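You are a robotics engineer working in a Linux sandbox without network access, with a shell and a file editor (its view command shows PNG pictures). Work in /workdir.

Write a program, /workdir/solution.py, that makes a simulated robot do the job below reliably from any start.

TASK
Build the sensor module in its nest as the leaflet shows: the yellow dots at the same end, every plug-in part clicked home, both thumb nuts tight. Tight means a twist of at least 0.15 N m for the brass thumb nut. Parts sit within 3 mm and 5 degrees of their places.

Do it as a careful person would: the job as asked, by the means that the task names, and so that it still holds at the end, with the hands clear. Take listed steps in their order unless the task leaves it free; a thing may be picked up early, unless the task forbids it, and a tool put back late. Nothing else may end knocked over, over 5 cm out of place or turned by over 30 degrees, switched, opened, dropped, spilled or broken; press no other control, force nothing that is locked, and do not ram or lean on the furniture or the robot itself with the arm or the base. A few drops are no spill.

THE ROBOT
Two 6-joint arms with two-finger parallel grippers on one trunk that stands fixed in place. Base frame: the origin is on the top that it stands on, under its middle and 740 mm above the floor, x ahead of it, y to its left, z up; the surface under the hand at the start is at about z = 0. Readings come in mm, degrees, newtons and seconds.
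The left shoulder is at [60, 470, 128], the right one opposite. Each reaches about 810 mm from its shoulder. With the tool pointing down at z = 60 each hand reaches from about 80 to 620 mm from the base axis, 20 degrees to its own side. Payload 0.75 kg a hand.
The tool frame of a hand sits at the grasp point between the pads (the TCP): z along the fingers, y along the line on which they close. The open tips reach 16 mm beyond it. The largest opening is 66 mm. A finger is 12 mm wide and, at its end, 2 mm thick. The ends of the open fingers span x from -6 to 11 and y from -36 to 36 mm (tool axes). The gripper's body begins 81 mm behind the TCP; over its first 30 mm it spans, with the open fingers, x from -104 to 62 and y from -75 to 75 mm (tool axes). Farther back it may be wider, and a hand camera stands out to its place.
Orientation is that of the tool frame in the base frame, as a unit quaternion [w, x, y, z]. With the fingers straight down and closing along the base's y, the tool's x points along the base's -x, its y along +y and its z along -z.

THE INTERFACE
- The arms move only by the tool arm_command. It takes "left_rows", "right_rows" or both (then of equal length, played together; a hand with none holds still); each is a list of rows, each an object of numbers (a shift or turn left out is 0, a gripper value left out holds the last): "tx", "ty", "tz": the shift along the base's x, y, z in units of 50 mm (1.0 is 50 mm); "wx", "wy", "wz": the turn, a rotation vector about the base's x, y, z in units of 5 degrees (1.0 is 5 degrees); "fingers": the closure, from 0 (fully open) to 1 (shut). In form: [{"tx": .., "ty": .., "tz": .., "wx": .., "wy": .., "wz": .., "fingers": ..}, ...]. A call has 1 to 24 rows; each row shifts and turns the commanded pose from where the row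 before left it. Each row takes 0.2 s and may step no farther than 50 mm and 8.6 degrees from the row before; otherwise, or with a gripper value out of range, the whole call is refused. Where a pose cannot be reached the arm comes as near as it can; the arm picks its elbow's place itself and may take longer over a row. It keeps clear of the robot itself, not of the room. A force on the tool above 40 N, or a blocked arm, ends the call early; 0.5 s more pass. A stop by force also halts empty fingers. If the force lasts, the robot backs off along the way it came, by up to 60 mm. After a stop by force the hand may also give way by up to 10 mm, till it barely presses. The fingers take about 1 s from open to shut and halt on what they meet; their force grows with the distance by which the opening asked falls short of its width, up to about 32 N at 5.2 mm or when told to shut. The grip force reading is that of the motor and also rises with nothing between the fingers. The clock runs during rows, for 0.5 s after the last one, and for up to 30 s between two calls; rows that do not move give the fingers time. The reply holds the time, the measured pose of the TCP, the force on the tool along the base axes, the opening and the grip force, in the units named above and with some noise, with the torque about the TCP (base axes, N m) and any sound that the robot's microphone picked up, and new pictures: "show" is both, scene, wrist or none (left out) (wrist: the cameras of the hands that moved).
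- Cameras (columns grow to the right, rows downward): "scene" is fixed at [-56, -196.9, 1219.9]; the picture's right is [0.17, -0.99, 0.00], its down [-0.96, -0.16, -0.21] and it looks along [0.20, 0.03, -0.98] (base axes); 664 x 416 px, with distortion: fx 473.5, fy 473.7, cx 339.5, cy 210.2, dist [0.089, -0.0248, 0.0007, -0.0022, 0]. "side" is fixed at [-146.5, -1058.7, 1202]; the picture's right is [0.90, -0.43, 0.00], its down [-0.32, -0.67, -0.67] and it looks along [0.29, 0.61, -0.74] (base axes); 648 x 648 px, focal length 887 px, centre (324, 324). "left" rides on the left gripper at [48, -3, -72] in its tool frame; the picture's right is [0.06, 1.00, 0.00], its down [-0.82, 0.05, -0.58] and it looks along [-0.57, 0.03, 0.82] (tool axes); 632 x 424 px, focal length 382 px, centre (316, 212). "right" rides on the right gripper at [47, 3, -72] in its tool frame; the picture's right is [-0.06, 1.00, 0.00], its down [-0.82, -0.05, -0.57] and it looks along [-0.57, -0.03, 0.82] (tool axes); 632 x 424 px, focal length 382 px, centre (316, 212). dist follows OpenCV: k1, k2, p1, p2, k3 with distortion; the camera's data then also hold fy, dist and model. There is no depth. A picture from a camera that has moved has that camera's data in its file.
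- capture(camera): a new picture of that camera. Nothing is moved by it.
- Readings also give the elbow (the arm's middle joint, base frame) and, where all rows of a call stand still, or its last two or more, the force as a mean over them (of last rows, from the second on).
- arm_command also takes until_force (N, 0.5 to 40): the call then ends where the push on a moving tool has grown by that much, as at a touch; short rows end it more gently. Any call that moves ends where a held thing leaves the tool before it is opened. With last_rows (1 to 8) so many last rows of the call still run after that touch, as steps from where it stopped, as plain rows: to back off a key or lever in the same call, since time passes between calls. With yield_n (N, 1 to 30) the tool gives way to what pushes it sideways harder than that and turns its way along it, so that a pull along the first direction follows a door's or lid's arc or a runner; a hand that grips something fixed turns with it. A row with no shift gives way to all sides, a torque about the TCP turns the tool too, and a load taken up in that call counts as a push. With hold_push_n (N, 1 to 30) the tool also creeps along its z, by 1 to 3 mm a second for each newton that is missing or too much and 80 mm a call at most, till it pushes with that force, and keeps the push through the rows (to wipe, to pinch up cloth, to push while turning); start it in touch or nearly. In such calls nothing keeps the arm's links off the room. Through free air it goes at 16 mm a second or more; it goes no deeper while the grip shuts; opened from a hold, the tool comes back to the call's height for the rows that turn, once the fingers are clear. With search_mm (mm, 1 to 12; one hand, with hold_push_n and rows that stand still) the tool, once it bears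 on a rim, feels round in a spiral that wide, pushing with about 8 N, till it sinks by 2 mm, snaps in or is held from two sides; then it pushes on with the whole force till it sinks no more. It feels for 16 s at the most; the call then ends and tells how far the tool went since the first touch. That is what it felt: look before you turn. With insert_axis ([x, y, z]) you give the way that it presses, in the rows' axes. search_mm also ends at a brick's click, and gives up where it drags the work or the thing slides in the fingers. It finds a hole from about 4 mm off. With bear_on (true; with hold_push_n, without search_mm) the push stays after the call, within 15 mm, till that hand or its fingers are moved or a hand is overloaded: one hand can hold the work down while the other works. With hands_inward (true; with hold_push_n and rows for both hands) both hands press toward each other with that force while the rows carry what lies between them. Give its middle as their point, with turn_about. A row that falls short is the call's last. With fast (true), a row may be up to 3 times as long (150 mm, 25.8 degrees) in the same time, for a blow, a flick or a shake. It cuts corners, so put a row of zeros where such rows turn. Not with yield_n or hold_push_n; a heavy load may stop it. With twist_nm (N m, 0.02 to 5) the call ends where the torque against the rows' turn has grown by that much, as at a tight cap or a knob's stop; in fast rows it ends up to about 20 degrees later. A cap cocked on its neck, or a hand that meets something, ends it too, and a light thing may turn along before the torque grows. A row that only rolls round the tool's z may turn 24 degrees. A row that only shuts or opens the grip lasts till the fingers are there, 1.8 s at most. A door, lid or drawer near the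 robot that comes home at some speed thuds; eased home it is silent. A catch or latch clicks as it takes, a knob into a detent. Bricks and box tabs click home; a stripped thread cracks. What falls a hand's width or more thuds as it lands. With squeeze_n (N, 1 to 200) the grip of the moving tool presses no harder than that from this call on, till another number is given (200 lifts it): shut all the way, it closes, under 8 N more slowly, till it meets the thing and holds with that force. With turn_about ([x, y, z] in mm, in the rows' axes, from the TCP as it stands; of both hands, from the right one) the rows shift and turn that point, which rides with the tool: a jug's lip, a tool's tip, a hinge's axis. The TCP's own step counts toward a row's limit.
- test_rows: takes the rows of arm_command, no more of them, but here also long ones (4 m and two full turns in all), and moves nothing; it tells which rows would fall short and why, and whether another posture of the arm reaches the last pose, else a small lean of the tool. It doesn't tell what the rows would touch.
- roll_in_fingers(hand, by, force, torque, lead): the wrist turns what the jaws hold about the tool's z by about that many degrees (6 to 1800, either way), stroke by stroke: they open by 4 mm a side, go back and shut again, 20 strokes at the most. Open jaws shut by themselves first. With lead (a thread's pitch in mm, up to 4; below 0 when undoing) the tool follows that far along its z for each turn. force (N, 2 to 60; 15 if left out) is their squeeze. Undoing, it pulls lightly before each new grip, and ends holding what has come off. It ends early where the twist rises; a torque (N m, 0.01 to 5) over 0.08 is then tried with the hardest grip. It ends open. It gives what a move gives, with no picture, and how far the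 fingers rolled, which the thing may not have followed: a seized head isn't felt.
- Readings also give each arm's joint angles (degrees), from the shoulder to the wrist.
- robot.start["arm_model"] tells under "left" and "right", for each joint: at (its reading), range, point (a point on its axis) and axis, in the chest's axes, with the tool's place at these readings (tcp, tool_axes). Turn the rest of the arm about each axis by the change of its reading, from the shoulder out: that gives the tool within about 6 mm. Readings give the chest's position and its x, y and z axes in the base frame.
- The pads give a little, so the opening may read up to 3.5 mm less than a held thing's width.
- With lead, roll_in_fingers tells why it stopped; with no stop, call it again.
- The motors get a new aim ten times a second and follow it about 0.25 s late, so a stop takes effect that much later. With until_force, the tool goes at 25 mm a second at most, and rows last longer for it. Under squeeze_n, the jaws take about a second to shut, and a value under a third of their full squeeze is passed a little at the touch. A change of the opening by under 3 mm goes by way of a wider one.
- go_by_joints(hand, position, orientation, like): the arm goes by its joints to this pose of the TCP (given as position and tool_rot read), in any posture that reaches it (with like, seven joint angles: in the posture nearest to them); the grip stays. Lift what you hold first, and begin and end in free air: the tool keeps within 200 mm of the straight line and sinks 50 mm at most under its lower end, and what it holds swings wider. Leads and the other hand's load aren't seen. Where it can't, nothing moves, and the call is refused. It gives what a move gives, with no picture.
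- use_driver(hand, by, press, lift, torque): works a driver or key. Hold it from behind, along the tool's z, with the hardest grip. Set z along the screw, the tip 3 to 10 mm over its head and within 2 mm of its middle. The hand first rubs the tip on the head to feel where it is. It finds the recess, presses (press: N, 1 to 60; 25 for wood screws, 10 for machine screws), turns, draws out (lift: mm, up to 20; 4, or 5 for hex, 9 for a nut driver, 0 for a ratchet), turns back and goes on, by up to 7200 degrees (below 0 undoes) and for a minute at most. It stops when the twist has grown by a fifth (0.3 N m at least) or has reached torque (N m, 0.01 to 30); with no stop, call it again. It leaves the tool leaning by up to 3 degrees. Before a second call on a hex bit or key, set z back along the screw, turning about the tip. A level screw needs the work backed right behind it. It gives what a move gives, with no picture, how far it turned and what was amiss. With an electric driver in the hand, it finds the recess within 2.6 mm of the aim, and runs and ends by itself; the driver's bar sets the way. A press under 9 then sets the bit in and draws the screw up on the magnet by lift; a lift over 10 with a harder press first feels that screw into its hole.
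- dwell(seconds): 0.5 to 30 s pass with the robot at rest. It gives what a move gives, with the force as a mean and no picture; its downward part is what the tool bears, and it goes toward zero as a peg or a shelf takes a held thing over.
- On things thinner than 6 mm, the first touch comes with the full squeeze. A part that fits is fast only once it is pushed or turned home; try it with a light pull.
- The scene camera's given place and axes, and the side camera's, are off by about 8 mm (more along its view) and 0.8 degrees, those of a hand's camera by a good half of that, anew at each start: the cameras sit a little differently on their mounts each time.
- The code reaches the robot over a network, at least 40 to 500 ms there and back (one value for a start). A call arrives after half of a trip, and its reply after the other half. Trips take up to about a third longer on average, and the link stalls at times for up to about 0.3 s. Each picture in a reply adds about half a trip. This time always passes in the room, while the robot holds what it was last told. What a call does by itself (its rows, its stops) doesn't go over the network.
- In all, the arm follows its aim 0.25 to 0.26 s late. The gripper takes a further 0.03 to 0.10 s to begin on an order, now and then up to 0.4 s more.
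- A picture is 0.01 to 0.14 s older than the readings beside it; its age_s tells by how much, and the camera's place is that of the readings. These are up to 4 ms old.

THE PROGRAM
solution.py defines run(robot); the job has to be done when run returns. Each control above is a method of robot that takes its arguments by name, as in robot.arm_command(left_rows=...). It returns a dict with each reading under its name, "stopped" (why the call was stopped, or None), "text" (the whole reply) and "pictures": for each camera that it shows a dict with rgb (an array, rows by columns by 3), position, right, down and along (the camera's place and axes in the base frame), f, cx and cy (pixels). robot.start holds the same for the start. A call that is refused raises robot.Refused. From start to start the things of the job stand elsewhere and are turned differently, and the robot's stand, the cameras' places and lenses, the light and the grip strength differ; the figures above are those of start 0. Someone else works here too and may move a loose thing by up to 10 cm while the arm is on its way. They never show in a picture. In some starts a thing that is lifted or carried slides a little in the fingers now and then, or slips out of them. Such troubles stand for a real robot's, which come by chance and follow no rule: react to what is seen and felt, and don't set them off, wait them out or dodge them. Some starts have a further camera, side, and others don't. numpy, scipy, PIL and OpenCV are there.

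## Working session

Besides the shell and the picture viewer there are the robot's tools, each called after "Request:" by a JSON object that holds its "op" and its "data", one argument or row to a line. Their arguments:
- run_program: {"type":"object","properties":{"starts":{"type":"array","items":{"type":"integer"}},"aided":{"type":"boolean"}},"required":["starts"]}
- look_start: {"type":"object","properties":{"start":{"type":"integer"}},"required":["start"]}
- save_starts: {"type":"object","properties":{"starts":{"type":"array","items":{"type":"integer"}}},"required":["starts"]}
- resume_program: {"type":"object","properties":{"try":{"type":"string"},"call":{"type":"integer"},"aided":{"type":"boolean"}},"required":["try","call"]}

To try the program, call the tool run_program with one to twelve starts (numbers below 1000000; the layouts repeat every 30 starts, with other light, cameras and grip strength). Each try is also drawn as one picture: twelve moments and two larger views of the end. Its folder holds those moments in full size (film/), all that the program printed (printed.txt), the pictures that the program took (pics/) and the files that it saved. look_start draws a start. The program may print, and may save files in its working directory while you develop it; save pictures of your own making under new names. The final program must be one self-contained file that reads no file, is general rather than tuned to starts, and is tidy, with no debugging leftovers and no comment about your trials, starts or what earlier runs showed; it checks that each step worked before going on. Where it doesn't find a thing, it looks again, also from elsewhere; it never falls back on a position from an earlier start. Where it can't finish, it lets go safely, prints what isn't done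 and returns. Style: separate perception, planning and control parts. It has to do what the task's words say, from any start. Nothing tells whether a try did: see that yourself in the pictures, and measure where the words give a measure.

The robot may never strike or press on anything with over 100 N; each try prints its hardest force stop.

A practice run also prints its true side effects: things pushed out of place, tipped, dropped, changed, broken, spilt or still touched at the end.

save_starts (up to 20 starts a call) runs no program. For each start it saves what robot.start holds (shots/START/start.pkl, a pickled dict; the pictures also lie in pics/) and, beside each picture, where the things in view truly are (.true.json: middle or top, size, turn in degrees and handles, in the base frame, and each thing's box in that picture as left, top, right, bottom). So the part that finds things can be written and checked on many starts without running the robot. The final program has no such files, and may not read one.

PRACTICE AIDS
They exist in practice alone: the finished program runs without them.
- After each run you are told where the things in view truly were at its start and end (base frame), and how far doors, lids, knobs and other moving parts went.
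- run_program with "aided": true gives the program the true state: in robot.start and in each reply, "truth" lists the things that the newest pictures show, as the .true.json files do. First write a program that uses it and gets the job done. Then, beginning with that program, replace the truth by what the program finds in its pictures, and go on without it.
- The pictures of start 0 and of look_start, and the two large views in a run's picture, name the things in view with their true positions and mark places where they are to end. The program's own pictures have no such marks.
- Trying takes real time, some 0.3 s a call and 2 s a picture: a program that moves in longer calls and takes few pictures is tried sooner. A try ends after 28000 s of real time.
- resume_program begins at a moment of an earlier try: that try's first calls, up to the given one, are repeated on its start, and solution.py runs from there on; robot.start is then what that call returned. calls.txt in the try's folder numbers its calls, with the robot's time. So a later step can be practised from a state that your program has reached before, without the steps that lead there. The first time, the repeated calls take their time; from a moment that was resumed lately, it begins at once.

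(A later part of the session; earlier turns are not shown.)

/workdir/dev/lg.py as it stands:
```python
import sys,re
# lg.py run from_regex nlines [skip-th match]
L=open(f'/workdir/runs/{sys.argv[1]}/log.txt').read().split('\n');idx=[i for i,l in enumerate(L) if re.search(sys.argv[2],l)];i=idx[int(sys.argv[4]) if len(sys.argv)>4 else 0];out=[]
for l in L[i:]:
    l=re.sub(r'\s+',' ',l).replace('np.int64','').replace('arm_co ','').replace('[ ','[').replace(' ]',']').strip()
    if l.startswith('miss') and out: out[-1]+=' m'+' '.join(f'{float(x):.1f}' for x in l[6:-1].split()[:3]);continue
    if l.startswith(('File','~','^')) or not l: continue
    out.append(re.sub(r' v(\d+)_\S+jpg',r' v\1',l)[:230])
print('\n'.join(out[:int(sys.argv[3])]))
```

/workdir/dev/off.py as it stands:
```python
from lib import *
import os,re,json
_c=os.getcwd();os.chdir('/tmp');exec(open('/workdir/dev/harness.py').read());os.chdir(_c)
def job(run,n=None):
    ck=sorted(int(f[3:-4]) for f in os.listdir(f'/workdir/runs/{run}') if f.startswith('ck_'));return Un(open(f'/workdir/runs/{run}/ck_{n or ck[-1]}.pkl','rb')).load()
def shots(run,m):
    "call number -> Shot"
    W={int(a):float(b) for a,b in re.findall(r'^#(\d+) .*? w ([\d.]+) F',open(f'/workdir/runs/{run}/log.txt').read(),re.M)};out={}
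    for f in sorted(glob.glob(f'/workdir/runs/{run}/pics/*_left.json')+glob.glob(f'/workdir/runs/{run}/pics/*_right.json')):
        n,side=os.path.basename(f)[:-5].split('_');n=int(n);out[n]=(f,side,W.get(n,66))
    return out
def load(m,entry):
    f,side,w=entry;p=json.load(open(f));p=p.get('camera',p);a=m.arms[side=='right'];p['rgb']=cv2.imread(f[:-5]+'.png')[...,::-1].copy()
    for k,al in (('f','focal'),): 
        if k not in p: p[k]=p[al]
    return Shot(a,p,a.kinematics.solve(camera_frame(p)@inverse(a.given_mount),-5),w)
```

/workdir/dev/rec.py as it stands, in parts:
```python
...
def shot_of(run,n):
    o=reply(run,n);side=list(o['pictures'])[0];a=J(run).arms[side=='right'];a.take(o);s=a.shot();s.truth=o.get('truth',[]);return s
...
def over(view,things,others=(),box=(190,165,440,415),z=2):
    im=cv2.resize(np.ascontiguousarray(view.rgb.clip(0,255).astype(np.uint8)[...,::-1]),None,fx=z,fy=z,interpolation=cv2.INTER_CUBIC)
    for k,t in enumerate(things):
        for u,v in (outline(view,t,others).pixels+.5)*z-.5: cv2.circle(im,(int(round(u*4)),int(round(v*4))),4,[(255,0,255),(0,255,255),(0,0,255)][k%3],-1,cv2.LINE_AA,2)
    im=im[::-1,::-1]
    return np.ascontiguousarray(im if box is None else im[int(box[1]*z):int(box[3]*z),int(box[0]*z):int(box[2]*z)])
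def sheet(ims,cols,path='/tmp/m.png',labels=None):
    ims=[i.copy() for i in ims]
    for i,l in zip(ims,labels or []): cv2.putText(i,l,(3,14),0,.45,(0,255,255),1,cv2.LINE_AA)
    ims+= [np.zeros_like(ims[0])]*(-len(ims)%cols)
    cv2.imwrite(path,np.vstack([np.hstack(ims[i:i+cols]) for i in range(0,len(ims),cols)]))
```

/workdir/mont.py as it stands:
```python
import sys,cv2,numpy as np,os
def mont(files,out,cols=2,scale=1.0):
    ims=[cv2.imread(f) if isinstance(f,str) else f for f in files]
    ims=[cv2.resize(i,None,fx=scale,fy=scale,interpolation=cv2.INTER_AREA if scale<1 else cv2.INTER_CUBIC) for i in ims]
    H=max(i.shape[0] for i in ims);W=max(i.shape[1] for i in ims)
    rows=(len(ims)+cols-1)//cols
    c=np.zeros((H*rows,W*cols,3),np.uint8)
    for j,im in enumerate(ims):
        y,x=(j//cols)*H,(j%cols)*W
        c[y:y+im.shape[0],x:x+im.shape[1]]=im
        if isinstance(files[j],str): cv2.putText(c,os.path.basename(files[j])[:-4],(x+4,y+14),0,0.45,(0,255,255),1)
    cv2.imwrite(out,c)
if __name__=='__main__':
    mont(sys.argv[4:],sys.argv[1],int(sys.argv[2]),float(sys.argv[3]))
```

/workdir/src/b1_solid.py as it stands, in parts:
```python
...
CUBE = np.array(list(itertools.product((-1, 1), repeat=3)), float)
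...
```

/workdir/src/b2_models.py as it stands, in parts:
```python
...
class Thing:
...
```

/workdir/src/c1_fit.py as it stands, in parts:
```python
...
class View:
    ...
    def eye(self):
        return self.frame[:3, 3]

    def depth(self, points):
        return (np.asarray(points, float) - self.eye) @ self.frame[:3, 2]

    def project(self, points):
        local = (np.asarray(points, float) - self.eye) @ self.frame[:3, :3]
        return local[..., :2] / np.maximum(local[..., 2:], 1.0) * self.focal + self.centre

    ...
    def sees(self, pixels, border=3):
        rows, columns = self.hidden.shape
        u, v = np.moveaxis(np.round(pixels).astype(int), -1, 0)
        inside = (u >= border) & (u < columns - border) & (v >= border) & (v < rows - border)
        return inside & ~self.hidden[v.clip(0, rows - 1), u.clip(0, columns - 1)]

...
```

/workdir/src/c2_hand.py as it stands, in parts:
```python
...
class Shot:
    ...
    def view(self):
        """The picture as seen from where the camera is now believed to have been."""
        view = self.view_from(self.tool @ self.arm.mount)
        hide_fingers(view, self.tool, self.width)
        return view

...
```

```bash
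cd /workdir/dev && cat > t56.py <<'P'
from rec import *
ims=[];lab=[]
for run in ['027_start28','027_start15','027_start16','027_start17','027_start18','027_start19','027_start21','027_start22','027_start23','025_start0','025_start4','025_start9']:
    best=None;p=np.array([0,0,25.])
    for n in sorted(int(f[:-4]) for f in os.listdir(f'/workdir/runs/{run}/shots') if f.endswith('pkl')):
        if (n>28) != (run=='027_start28') or n>139 or (run=='027_start28' and n<95): continue
        v=shot_of(run,n).view();px=v.project(p+70*CUBE*[1,1,.3]);c=v.sees(px).mean()
        sc=v.depth(p)/(c+.01)**2
        if v.depth(p)>0 and (best is None or sc<best[0]): best=sc,v,n
    _,v,n=best;c=v.project(p);c=np.array([632,424])-c;c=np.clip(c,[90,80],[542,344])
    ims.append(over(v,[Thing('mast',np.eye(4))],box=(int(c[0])-90,int(c[1])-80,int(c[0])+90,int(c[1])+80)));lab.append(f'{run[4:]} {n}')
sheet(ims,4,labels=lab)
P
python3 t56.py
```

```text
(no output)
```

View /tmp/m.png

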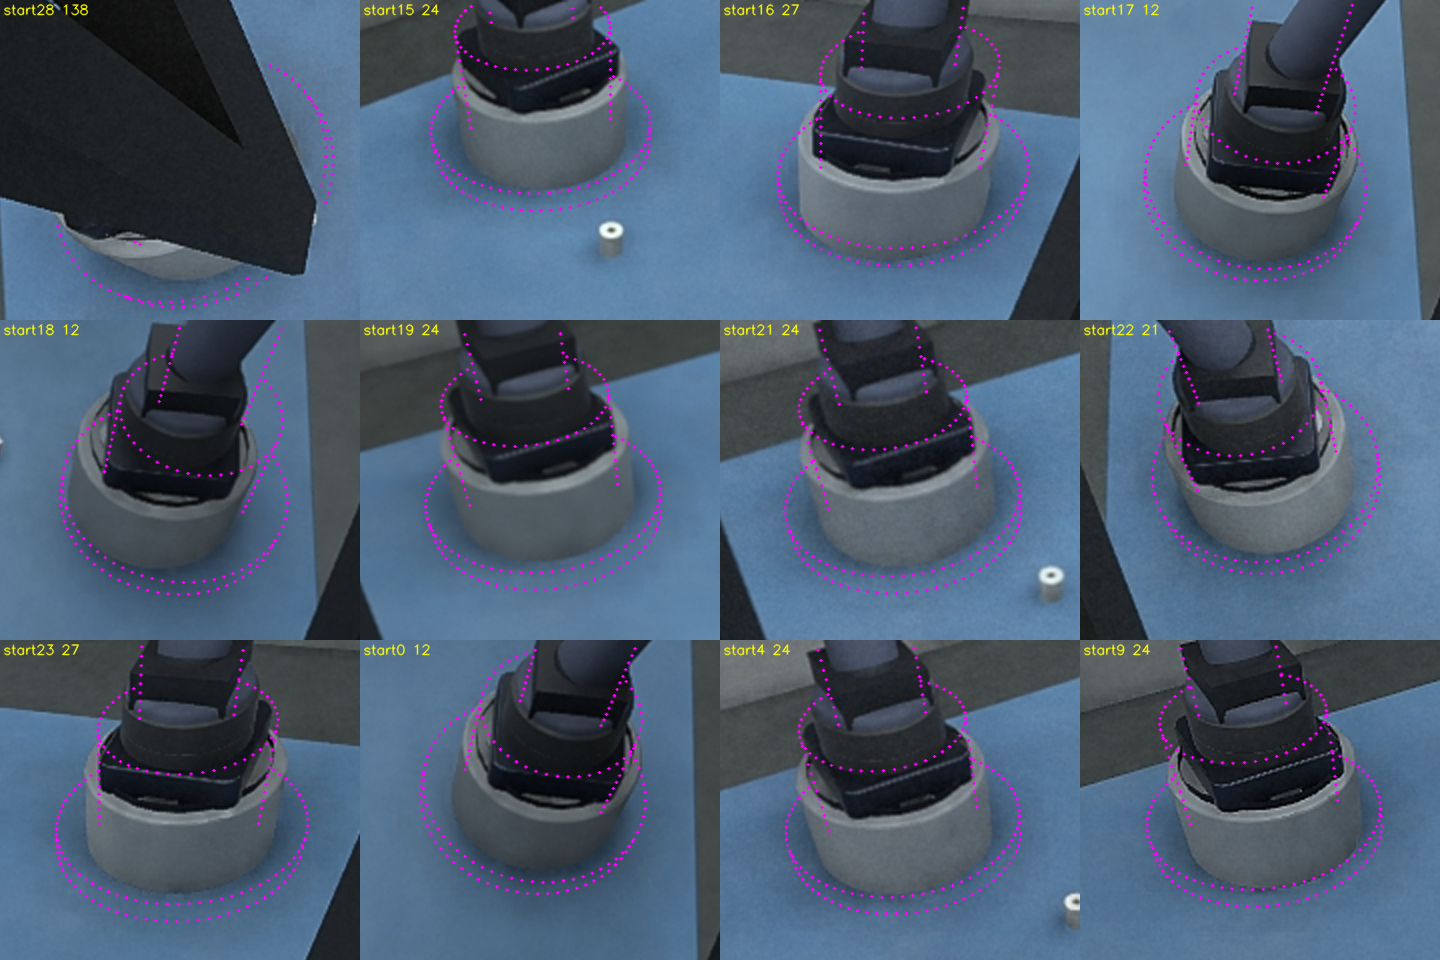

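```bash
cd /workdir && f(){ grep -v "^     miss" runs/$1/log.txt | sed 's/  */ /g;s/arm_co //' | grep -B$3 -A$4 -m$5 "$2" | cut -c1-170; }; f 027_start19 "doesn't sit right" 17 14 1; echo; f 027_start19 "shifted too far" 12 1 1; echo;  f 027_start22 "^SETBACK" 4 3 2
```

```text
#62 t158.9 l r1 [394.3 100. 20.2] w 10.8 F [ 2. -1. 7.] 
#63 t161.2 l r6 [394.5 101.5 49. ] w 10.8 F [ 1. -0. -9.] 
 follow l0.74
 fit hand spacer sup0.40 n105 [-0.3 -0. 0.1 -0. 0. 0. ] v013_hand_spacer.jpg
#64 t166.7 l r18 [254.3 -85.7 88.8] w 10.8 F [ 8. -25. 2.] 
 follow l0.63
 fit sight housing sup0.69 n377 [ 0.6 -0.1 1.4 -0.2 0.1 0. ] v014_sight_housing.jpg
#65 t169.0 l r2 [256.1 -84.7 75.7] w 10.8 F [ 1. -3. 5.] 
#66 t170.3 l r2 [254.9 -84. 72.5] w 10.8 F [-6. 19. -2.] 
#67 t171.6 l r2 [255. -84.8 74.5] w 10.8 F [ 0. 3. -7.] 
#68 t173.2 l r4 [255.6 -85.1 63.9] w 10.8 F [ 1. -4. 6.] 
 ENTER (0, 0) True [ 0.9 -0.8 14. ]
#69 t174.8 l r3 [255.7 -85.9 50.2] w 10.8 F [ 1. -3. 6.] 
#70 t176.5 l r1 [255.8 -85.3 50.9] w 25.9 F [-4. 12. -2.] 
#71 t178.6 l r6 [257.5 -84.4 76.4] w 25.9 F [-0. -1. -8.] 
 fit confirm spacer sup0.27 n79 [ 1.5 -0.8 0.3 -0. 0. -0. ] v015_confirm_spacer.jpg
 TRUE [256.0, -84.0, 35.0] tilt 0 yaw 110.0 [28.0, 42.0]
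SETBACK the spacer doesn't sit right
#72 t180.2 l r1 [257.9 -85.5 80.4] w 33.9 F [ 5. -14. -3.] 
#73 t183.1 l r10 [387.1 185.8 147.6] w 66.1 F [ 14. -13. 3.] 
 inspected spacer ('[389.8 150.6 0. ] tilt0.0 yaw0.0', 0.07) was [390. 150. 7.] v016_inspect_spacer.jpg
 TRUE [391.0, 150.0, 7.0] tilt 0 yaw -68.0 [0.0, 14.0]
SETBACK no grasp brings the spacer to its place
#74 t189.0 l r12 [281.4 577.2 300.3] w 66.1 F [11. 5. 7.] 
#75 t193.1 r r15 [ 241.2 -121.4 173.8] w 66.1 F [ -7. -14. -4.] 
 fit inspect spacer sup0.54 n39 [-0.6 -0.4 -0.5 0. 0.1 -0. ] v017_inspect_spacer.jpg
 inspected spacer ('[254.5 -85.1 29.1] tilt0.6 yaw91.7', 0.08) was [255. -85. 37.] v018_inspect_spacer.jpg
 TRUE [256.0, -84.0, 35.0] tilt 0 yaw 110.0 [28.0, 42.0]
 plan right 0 0 final cost2.5+2.5 open26,26 tilt1,0 cpu1.4
#76 t200.4 r r21 [256.7 -91.2 68.6] w 25.9 F [1. 4. 5.] 
 fit refit spacer sup0.42 n78 [ 0.8 0.9 -0.1 -0. 0. -0.1] v019_refit_spacer.jpg
#77 t201.9 r r2 [257.3 -90. 63.1] w 25.9 F [-4. -8. 3.] 

 follow l0.83
 fit hand nut sup0.76 n132 [-0.4 0. -0. -0.1 -0.6 -0. ] v106_hand_nut.jpg
#357 t950.5 l r19 [ 268.6 -128.7 79.7] w 23.1 F [ 13. -34. -0.] 
 follow l0.56
#358 t952.8 l r2 [ 267.5 -128.3 74.5] w 23.1 F [ 2. -2. 5.] 
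#359 t954.1 l r2 [ 269. -129.8 72.9] w 23.1 F [-8. 24. -0.] 
#360 t955.5 l r2 [ 268.9 -130. 73.1] w 23.1 F [-11. 28. -3.] 
#361 t957.2 l r4 [ 268.8 -132.3 67.9] w 23.1 F [-8. 21. -0.] 
#362 t962.1 l r20 [ 271.6 -134.2 67.6] w 22.8 F [ 8. -14. 11.] 
 ENTER (0, 0) False [ 3. -4.6 4.7]
#363 t964.0 l r5 [ 271.4 -133.6 78.3] w 22.8 F [-7. 19. -3.] 
 follow l0.60 MOVED [ 0. 0. -12.]
SETBACK the nut has shifted too far in the fingers
 plan left 0 20 [104. -88. 0.] tilt0.0 yaw0.0 cost0.6+0.6 open38,38 tilt20,20 cpu0.6

#419 t1041.6 r r22 [ 269.8 -235.3 56.6] w 22.9 F [3. 3. 0.] Mz 0.1 
#420 t1048.7 r r22 [ 269.5 -235.5 55.8] w 23.3 F [-0. 1. -1.] Mz 0.08 
#421 t1055.5 r r22 [ 270. -236.3 55.8] w 22.6 F [2. 3. 1.] Mz 0.13 
#422 t1062.3 r r22 [ 266.7 -241.1 55.6] w 20.7 F [-4. -4. -2.] Mz -0.09 stopped in row 22 (right hand): the held thing left the tool; the commanded pose is now the measur
SETBACK the right arm stopped: stopped in row 22 (right hand): the held thing left the tool; the commanded pose is now the measured one
#423 t1064.2 r r1 [ 266.8 -241. 55.5] w 28.9 F [3. 5. 1.] 
#424 t1065.8 r r5 [ 266.7 -241.7 121.8] w 28.9 F [-0. -1. -8.] 
#425 t1066.7 go_by_ r r0 [ 266.8 -241.6 122.2] w 28.9 F [-2. -4. -2.] 
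--
#428 t1071.0 r r2 [ 270.6 -234.4 75.4] w 33.7 F [2. 0. 6.] 
#429 t1072.0 r r2 [ 270.2 -233.8 56.6] w 33.7 F [2. 2. 7.] 
#430 t1073.1 r r2 [ 270.5 -234. 56.1] w 33.7 F [-2. -1. 4.] 
#431 t1079.7 r r21 [ 268.9 -236.5 54.6] w 22.9 F [-2. -3. 0.] Mz -0.03 stopped in row 21 (right hand): the held thing left the tool; the commanded pose is now the measure
SETBACK the right arm stopped: stopped in row 21 (right hand): the held thing left the tool; the commanded pose is now the measured one
#432 t1080.8 r r1 [ 269. -237.2 55. ] w 30.7 F [1. 3. 0.] 
#433 t1082.4 r r5 [ 268.3 -237.5 120.9] w 30.7 F [-0. 1. -8.] 
#434 t1083.3 go_by_ r r0 [ 268.6 -237.8 121.3] w 30.7 F [2. 3. 1.] 
```

```bash
cd /workdir && grep -v "^     miss" runs/027_start22/log.txt | sed 's/  */ /g;s/arm_co //' | awk '/^#(39[89]|4[0-9][0-9]) /||/sight/&&f{f=1;print}' | cut -c1-110 | grep -v " r[125] " ; for r in runs/027_start{15,18,19,22,23} runs/025_start{0,4,10,11,12,14}; do echo $r $(grep -c "twist_nm" $r/log.txt) $(grep "twist_nm" $r/log.txt | awk '{print ($0~/torque grew/)?"T":"-"}' | tr -d '\n'); done
```

```text
#398 t928.7 r r3 [ 269.5 -231.6 60.8] w 22.6 F [ 4. 4. 17.] 
#401 t934.2 r r6 [ 268.1 -236.3 102.4] w 34.4 F [1. 1. 6.] 
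 fit sight module sup0.43 n364 [ 0.9 -0.9 0.5 0.2 0.1 -0.3] v108_sight_module.jpg
#405 t943.8 r r21 [ 268.8 -235.4 56.3] w 22.6 F [-2. -3. 1.] Mz 0.13 
#406 t950.7 r r22 [ 270. -236.2 56.1] w 22.9 F [2. 4. 1.] Mz 0.1 
#407 t957.6 r r22 [ 270. -235.9 56. ] w 23.3 F [3. 5. 0.] Mz 0.1 
#408 t964.7 r r22 [ 269.1 -235.6 55.9] w 22.9 F [ 0. -1. 3.] Mz 0.06 
#409 t971.5 r r22 [ 269.5 -235.3 56.1] w 22.9 F [ 3. 4. -0.] Mz 0.12 
#410 t978.6 r r22 [ 269.6 -235.5 56. ] w 22.6 F [ 3. 3. -1.] Mz 0.15 
#411 t985.3 r r22 [ 269.6 -235.4 56. ] w 23.3 F [3. 3. 0.] Mz 0.1 
#412 t991.9 r r22 [ 269.9 -235.8 56.3] w 23.3 F [1. 1. 6.] Mz 0.09 
#413 t999.0 r r22 [ 269.4 -235.2 56.2] w 22.9 F [ 2. 1. -0.] Mz 0.11 
#414 t1005.6 r r22 [ 269.6 -235.9 55.8] w 22.9 F [-1. -2. 0.] Mz 0.05 
#415 t1012.5 r r22 [ 269.9 -235.8 55.9] w 23.3 F [3. 4. 0.] Mz 0.12 
#416 t1020.0 r r22 [ 269.6 -235.7 55.9] w 22.9 F [5. 6. 0.] Mz 0.11 
#417 t1027.5 r r22 [ 269.7 -235.3 56.7] w 22.6 F [3. 2. 8.] Mz 0.09 
#418 t1034.5 r r22 [ 269.7 -235.2 56.4] w 22.6 F [ 4. 4. -0.] Mz 0.08 
#419 t1041.6 r r22 [ 269.8 -235.3 56.6] w 22.9 F [3. 3. 0.] Mz 0.1 
#420 t1048.7 r r22 [ 269.5 -235.5 55.8] w 23.3 F [-0. 1. -1.] Mz 0.08 
#421 t1055.5 r r22 [ 270. -236.3 55.8] w 22.6 F [2. 3. 1.] Mz 0.13 
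#422 t1062.3 r r22 [ 266.7 -241.1 55.6] w 20.7 F [-4. -4. -2.] Mz -0.09 stopped in row 22 (right hand): the he
#425 t1066.7 go_by_ r r0 [ 266.8 -241.6 122.2] w 28.9 F [-2. -4. -2.] 
#426 t1068.5 r r6 [ 268.6 -234.8 101.6] w 33.7 F [0. 1. 6.] 
 fit sight module sup0.37 n354 [ 1.9 0.7 0.4 0.2 0.1 -0.2] v109_sight_module.jpg
#431 t1079.7 r r21 [ 268.9 -236.5 54.6] w 22.9 F [-2. -3. 0.] Mz -0.03 stopped in row 21 (right hand): the hel
#434 t1083.3 go_by_ r r0 [ 268.6 -237.8 121.3] w 30.7 F [2. 3. 1.] 
#435 t1085.4 r r7 [ 267.8 -234.2 101.3] w 33.7 F [1. 2. 6.] 
 fit sight module sup0.36 n352 [ 2.3 0.8 0.6 0.2 0. -0.1] v110_sight_module.jpg
#438 t1093.1 r r21 [ 270.6 -234. 55.9] w 22.9 F [-4. -5. 2.] Mz 0.07 
#439 t1100.9 r r22 [ 269.3 -235.9 55.7] w 22.6 F [-4. -7. 4.] Mz 0.01 
#440 t1107.2 r r22 [ 268.8 -236.6 54.9] w 22.6 F [-5. -5. 3.] Mz 0.29 
#441 t1114.6 r r22 [ 269.1 -236.1 55.5] w 22.6 F [-3. -3. 1.] Mz 0.27 
#442 t1121.1 r r22 [ 269.1 -235.9 55.7] w 22.6 F [-6. -4. -0.] Mz 0.26 
#443 t1127.8 r r22 [ 269.1 -236. 55.3] w 22.6 F [-5. -6. 4.] Mz 0.17 
#444 t1135.4 r r22 [ 269.3 -235.7 55. ] w 22.9 F [-2. -2. 7.] Mz 0.25 
#445 t1142.4 r r22 [ 269.2 -235.7 55.4] w 22.6 F [-3. -4. 0.] Mz 0.23 
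#446 t1149.5 r r22 [ 269.3 -235.6 55.5] w 22.6 F [-5. -5. 6.] Mz 0.24 
#447 t1157.0 r r22 [ 269.2 -236. 55.6] w 22.6 F [-6. -5. 0.] Mz 0.21 
#448 t1164.1 r r22 [ 269.4 -235.6 55.2] w 22.9 F [-5. -4. 6.] Mz 0.22 
#449 t1171.0 r r22 [ 270.9 -233.7 55.7] w 23.3 F [0. 2. 0.] Mz 0.09 
#450 t1177.7 r r22 [ 269.6 -235.6 55.9] w 22.9 F [-4. -5. 7.] Mz 0.24 
#451 t1184.9 r r22 [ 270.9 -233.6 55.3] w 23.3 F [-4. -5. -1.] Mz 0.12 
#452 t1192.2 r r22 [ 269.5 -236.3 55.7] w 22.6 F [-4. -3. -0.] Mz 0.19 
#453 t1199.4 r r22 [ 269.4 -236.3 55.3] w 22.6 F [-6. -7. 5.] Mz 0.14 
#454 t1206.8 r r22 [ 269.7 -235.2 55.2] w 22.9 F [-5. -4. 6.] Mz 0.23 
#455 t1213.9 r r22 [ 270.5 -234. 55.9] w 23.3 F [-2. -3. 1.] Mz 0.09 
#456 t1216.8 r r8 [ 270.4 -232.1 56.4] w 22.6 F [-7. -9. -0.] 
#457 t1218.0 r r7 {'twist_nm': 0.15} [ 270.7 -233. 56.3] w 22.2 F [-0. 1. 1.] stopped in row 3 (right hand): t
#458 t1221.4 r r10 [ 269.4 -238.4 56.4] w 21.5 F [-3. -8. 7.] 
#459 t1225.5 r r11 [ 269.3 -238.5 57.1] w 21.5 F [-1. -6. 14.] 
#460 t1228.7 r r11 [ 269.2 -238.5 57.2] w 21.5 F [-1. -6. 13.] 
#463 t1232.3 go_by_ r r0 [ 269.8 -234.1 122.6] w 29.2 F [1. 1. 1.] 
#465 t1236.5 r r12 [ 280.3 -573.2 300.6] w 65.9 F [ 1. -0. -7.] 
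runs/027_start15 2 TT
runs/027_start18 4 --TT
runs/027_start19 2 TT
runs/027_start22 2 TT
runs/027_start23 2 TT
runs/025_start0 2 TT
runs/025_start4 3 T-T
runs/025_start10 3 T-T
runs/025_start11 2 TT
runs/025_start12 2 TT
runs/025_start14 3 T-T
```

```bash
cd /workdir && python3 dev/lg.py 027_start28 '===== board' 42 | cut -c1-150; R=runs/027_start28; python3 mont.py /tmp/m.png 2 0.55 $R/v027* $R/v028* $R/v030* $R/v031*
```

```text
===== board t324 cpu47 real386 rss377
#140 t331.9 r r10 [209.2 -380.5 252.5] w 65.6 F [7. 5. 7.]
inspected board None was [278. -356. 15.] v027
TRUE [279.0, -353.0, 17.0] tilt 34 yaw -2.0 [0.0, 33.0]
#141 t334.2 r r3 [191. -391.9 293.2] w 65.6 F [3. 0. -7.]
#142 t336.4 r r3 [208.8 -383.9 252.] w 65.6 F [-2. 0. 6.]
inspected board ('[277.4 -360.8 11.1] tilt33.5 yaw-2.5', 0.0) was [278. -358. 14.] v028
TRUE [279.0, -353.0, 17.0] tilt 34 yaw -2.0 [0.0, 33.0]
plan right 0 20 final cost3.2+0.6 open36,43 tilt39,20 cpu0.0
#143 t341.2 r r19 [270.4 -99.1 135.2] w 65.6 F [0. 2. 6.]
fit sight housing sup0.73 n672 [-0.1 1.2 1.3 0.5 0.1 -0.] v029
#144 t345.6 r r17 [269.1 -327. 51.3] w 35.6 F [1. 2. 6.]
fit refit board sup0.53 n819 [0.4 1.7 1.4 -0.2 0.1 -0.2] v030
#145 t346.9 r r2 [270.8 -329.7 47.8] w 35.6 F [-8. -5. 3.] m-0.4 -0.2 0.7
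#146 t347.9 r r2 [269.5 -342.3 27.] w 35.6 F [1. 2. 7.] m-1.2 1.1 1.1
#147 t349.0 r r2 [270.5 -342.1 26.] w 35.2 F [-13. -6. 8.] m-0.2 1.3 0.1
#148 t349.8 r r1 [271.5 -342.8 26.7] w 27.6 F [-1. -1. 1.] stopped in row 1 (right hand): the force on the tool passed its limit at 40 N (the readings
SETBACK the right arm stopped: stopped in row 1 (right hand): the force on the tool passed its limit at 40 N (the readings are from after the stop); t
#149 t351.2 r r1 [271.5 -342.5 26.9] w 35.8 F [1. -1. 1.] stops so far: 1, the hardest at 40 N
#150 t352.9 r r5 [270.4 -343.6 93.1] w 35.8 F [1. -1. -10.] stops so far: 1, the hardest at 40 N
#151 t353.7 go_by_ r r0 [270.9 -343.8 93.2] w 35.8 F [1. 1. -0.] stops so far: 1, the hardest at 40 N
#152 t356.2 r r9 [200.7 -345.4 254.4] w 65.8 F [8. 4. 8.] stops so far: 1, the hardest at 40 N
inspected board ('[277.2 -348.9 9.3] tilt22.3 yaw-1.1', 0.0) was [278. -357. 16.] v031
TRUE [280.0, -343.0, 13.0] tilt 22 yaw -1.0 [0.0, 26.0]
plan right 0 0 final cost0.8+0.0 open43,43 tilt22,0 cpu0.0
#153 t360.0 r r14 [265.6 -97.7 133.6] w 65.8 F [0. -1. 4.] stops so far: 1, the hardest at 40 N
fit sight housing sup0.72 n573 [-0. 1.7 0.5 0.3 0.1 0.] v032
#154 t364.0 r r15 [264.6 -325.9 53.2] w 42.8 F [1. 2. 6.] stops so far: 1, the hardest at 40 N
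fit refit board sup0.68 n805 [1. 0.2 -0.9 0.4 -0.5 -0.1] v033
#155 t365.4 r r2 [266.1 -329.5 47.2] w 42.8 F [1. 2. 7.] stops so far: 1, the hardest at 40 N m-0.8 -0.7 1.8
#156 t366.4 r r2 [266.3 -329.7 45.8] w 42.8 F [0. 0. 6.] stops so far: 1, the hardest at 40 N m-0.6 -0.8 0.4
#157 t367.4 r r2 [267.8 -338.5 25.4] w 42.8 F [1. 2. 7.] stops so far: 1, the hardest at 40 N m0.7 -0.8 0.8
#158 t368.4 r r2 [267.1 -337.9 24.1] w 42.6 F [-3. -5. 6.] stops so far: 1, the hardest at 40 N m0.1 -0.2 -0.6
#159 t369.9 r r1 [266.7 -337.6 23.9] w 27.5 F [-2. -1. 8.] stops so far: 1, the hardest at 40 N
#160 t371.6 r r5 [265.4 -326.3 51.6] w 27.5 F [2. -1. -12.] stops so far: 1, the hardest at 40 N
fit hand board sup0.60 n885 [0.1 -0. -0.2 -0.1 -0.1 -0.5] v034
#161 t376.4 r r19 [266.9 -93.5 80.9] w 27.5 F [-3. -5. 2.] stops so far: 1, the hardest at 40 N
fit hand board sup0.48 n884 [-0.2 -0. 0.1 -0.1 -0.2 0.] v035
#162 t377.9 r r2 [267.2 -93.3 73.4] w 27.5 F [2. 2. 7.] stops so far: 1, the hardest at 40 N m0.0 0.3 0.5
#163 t379.3 r r4 [267.4 -94. 63.5] w 27.5 F [2. 5. 11.] stops so far: 1, the hardest at 40 N m0.0 -0.4 0.6
ENTER (0, 0) True [0. -0.4 0.6]
#164 t380.5 r r3 [267.3 -94. 63.4] w 27.5 F [4. 5. 14.] stops so far: 1, the hardest at 40 N m-0.1 -0.4 0.5
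```

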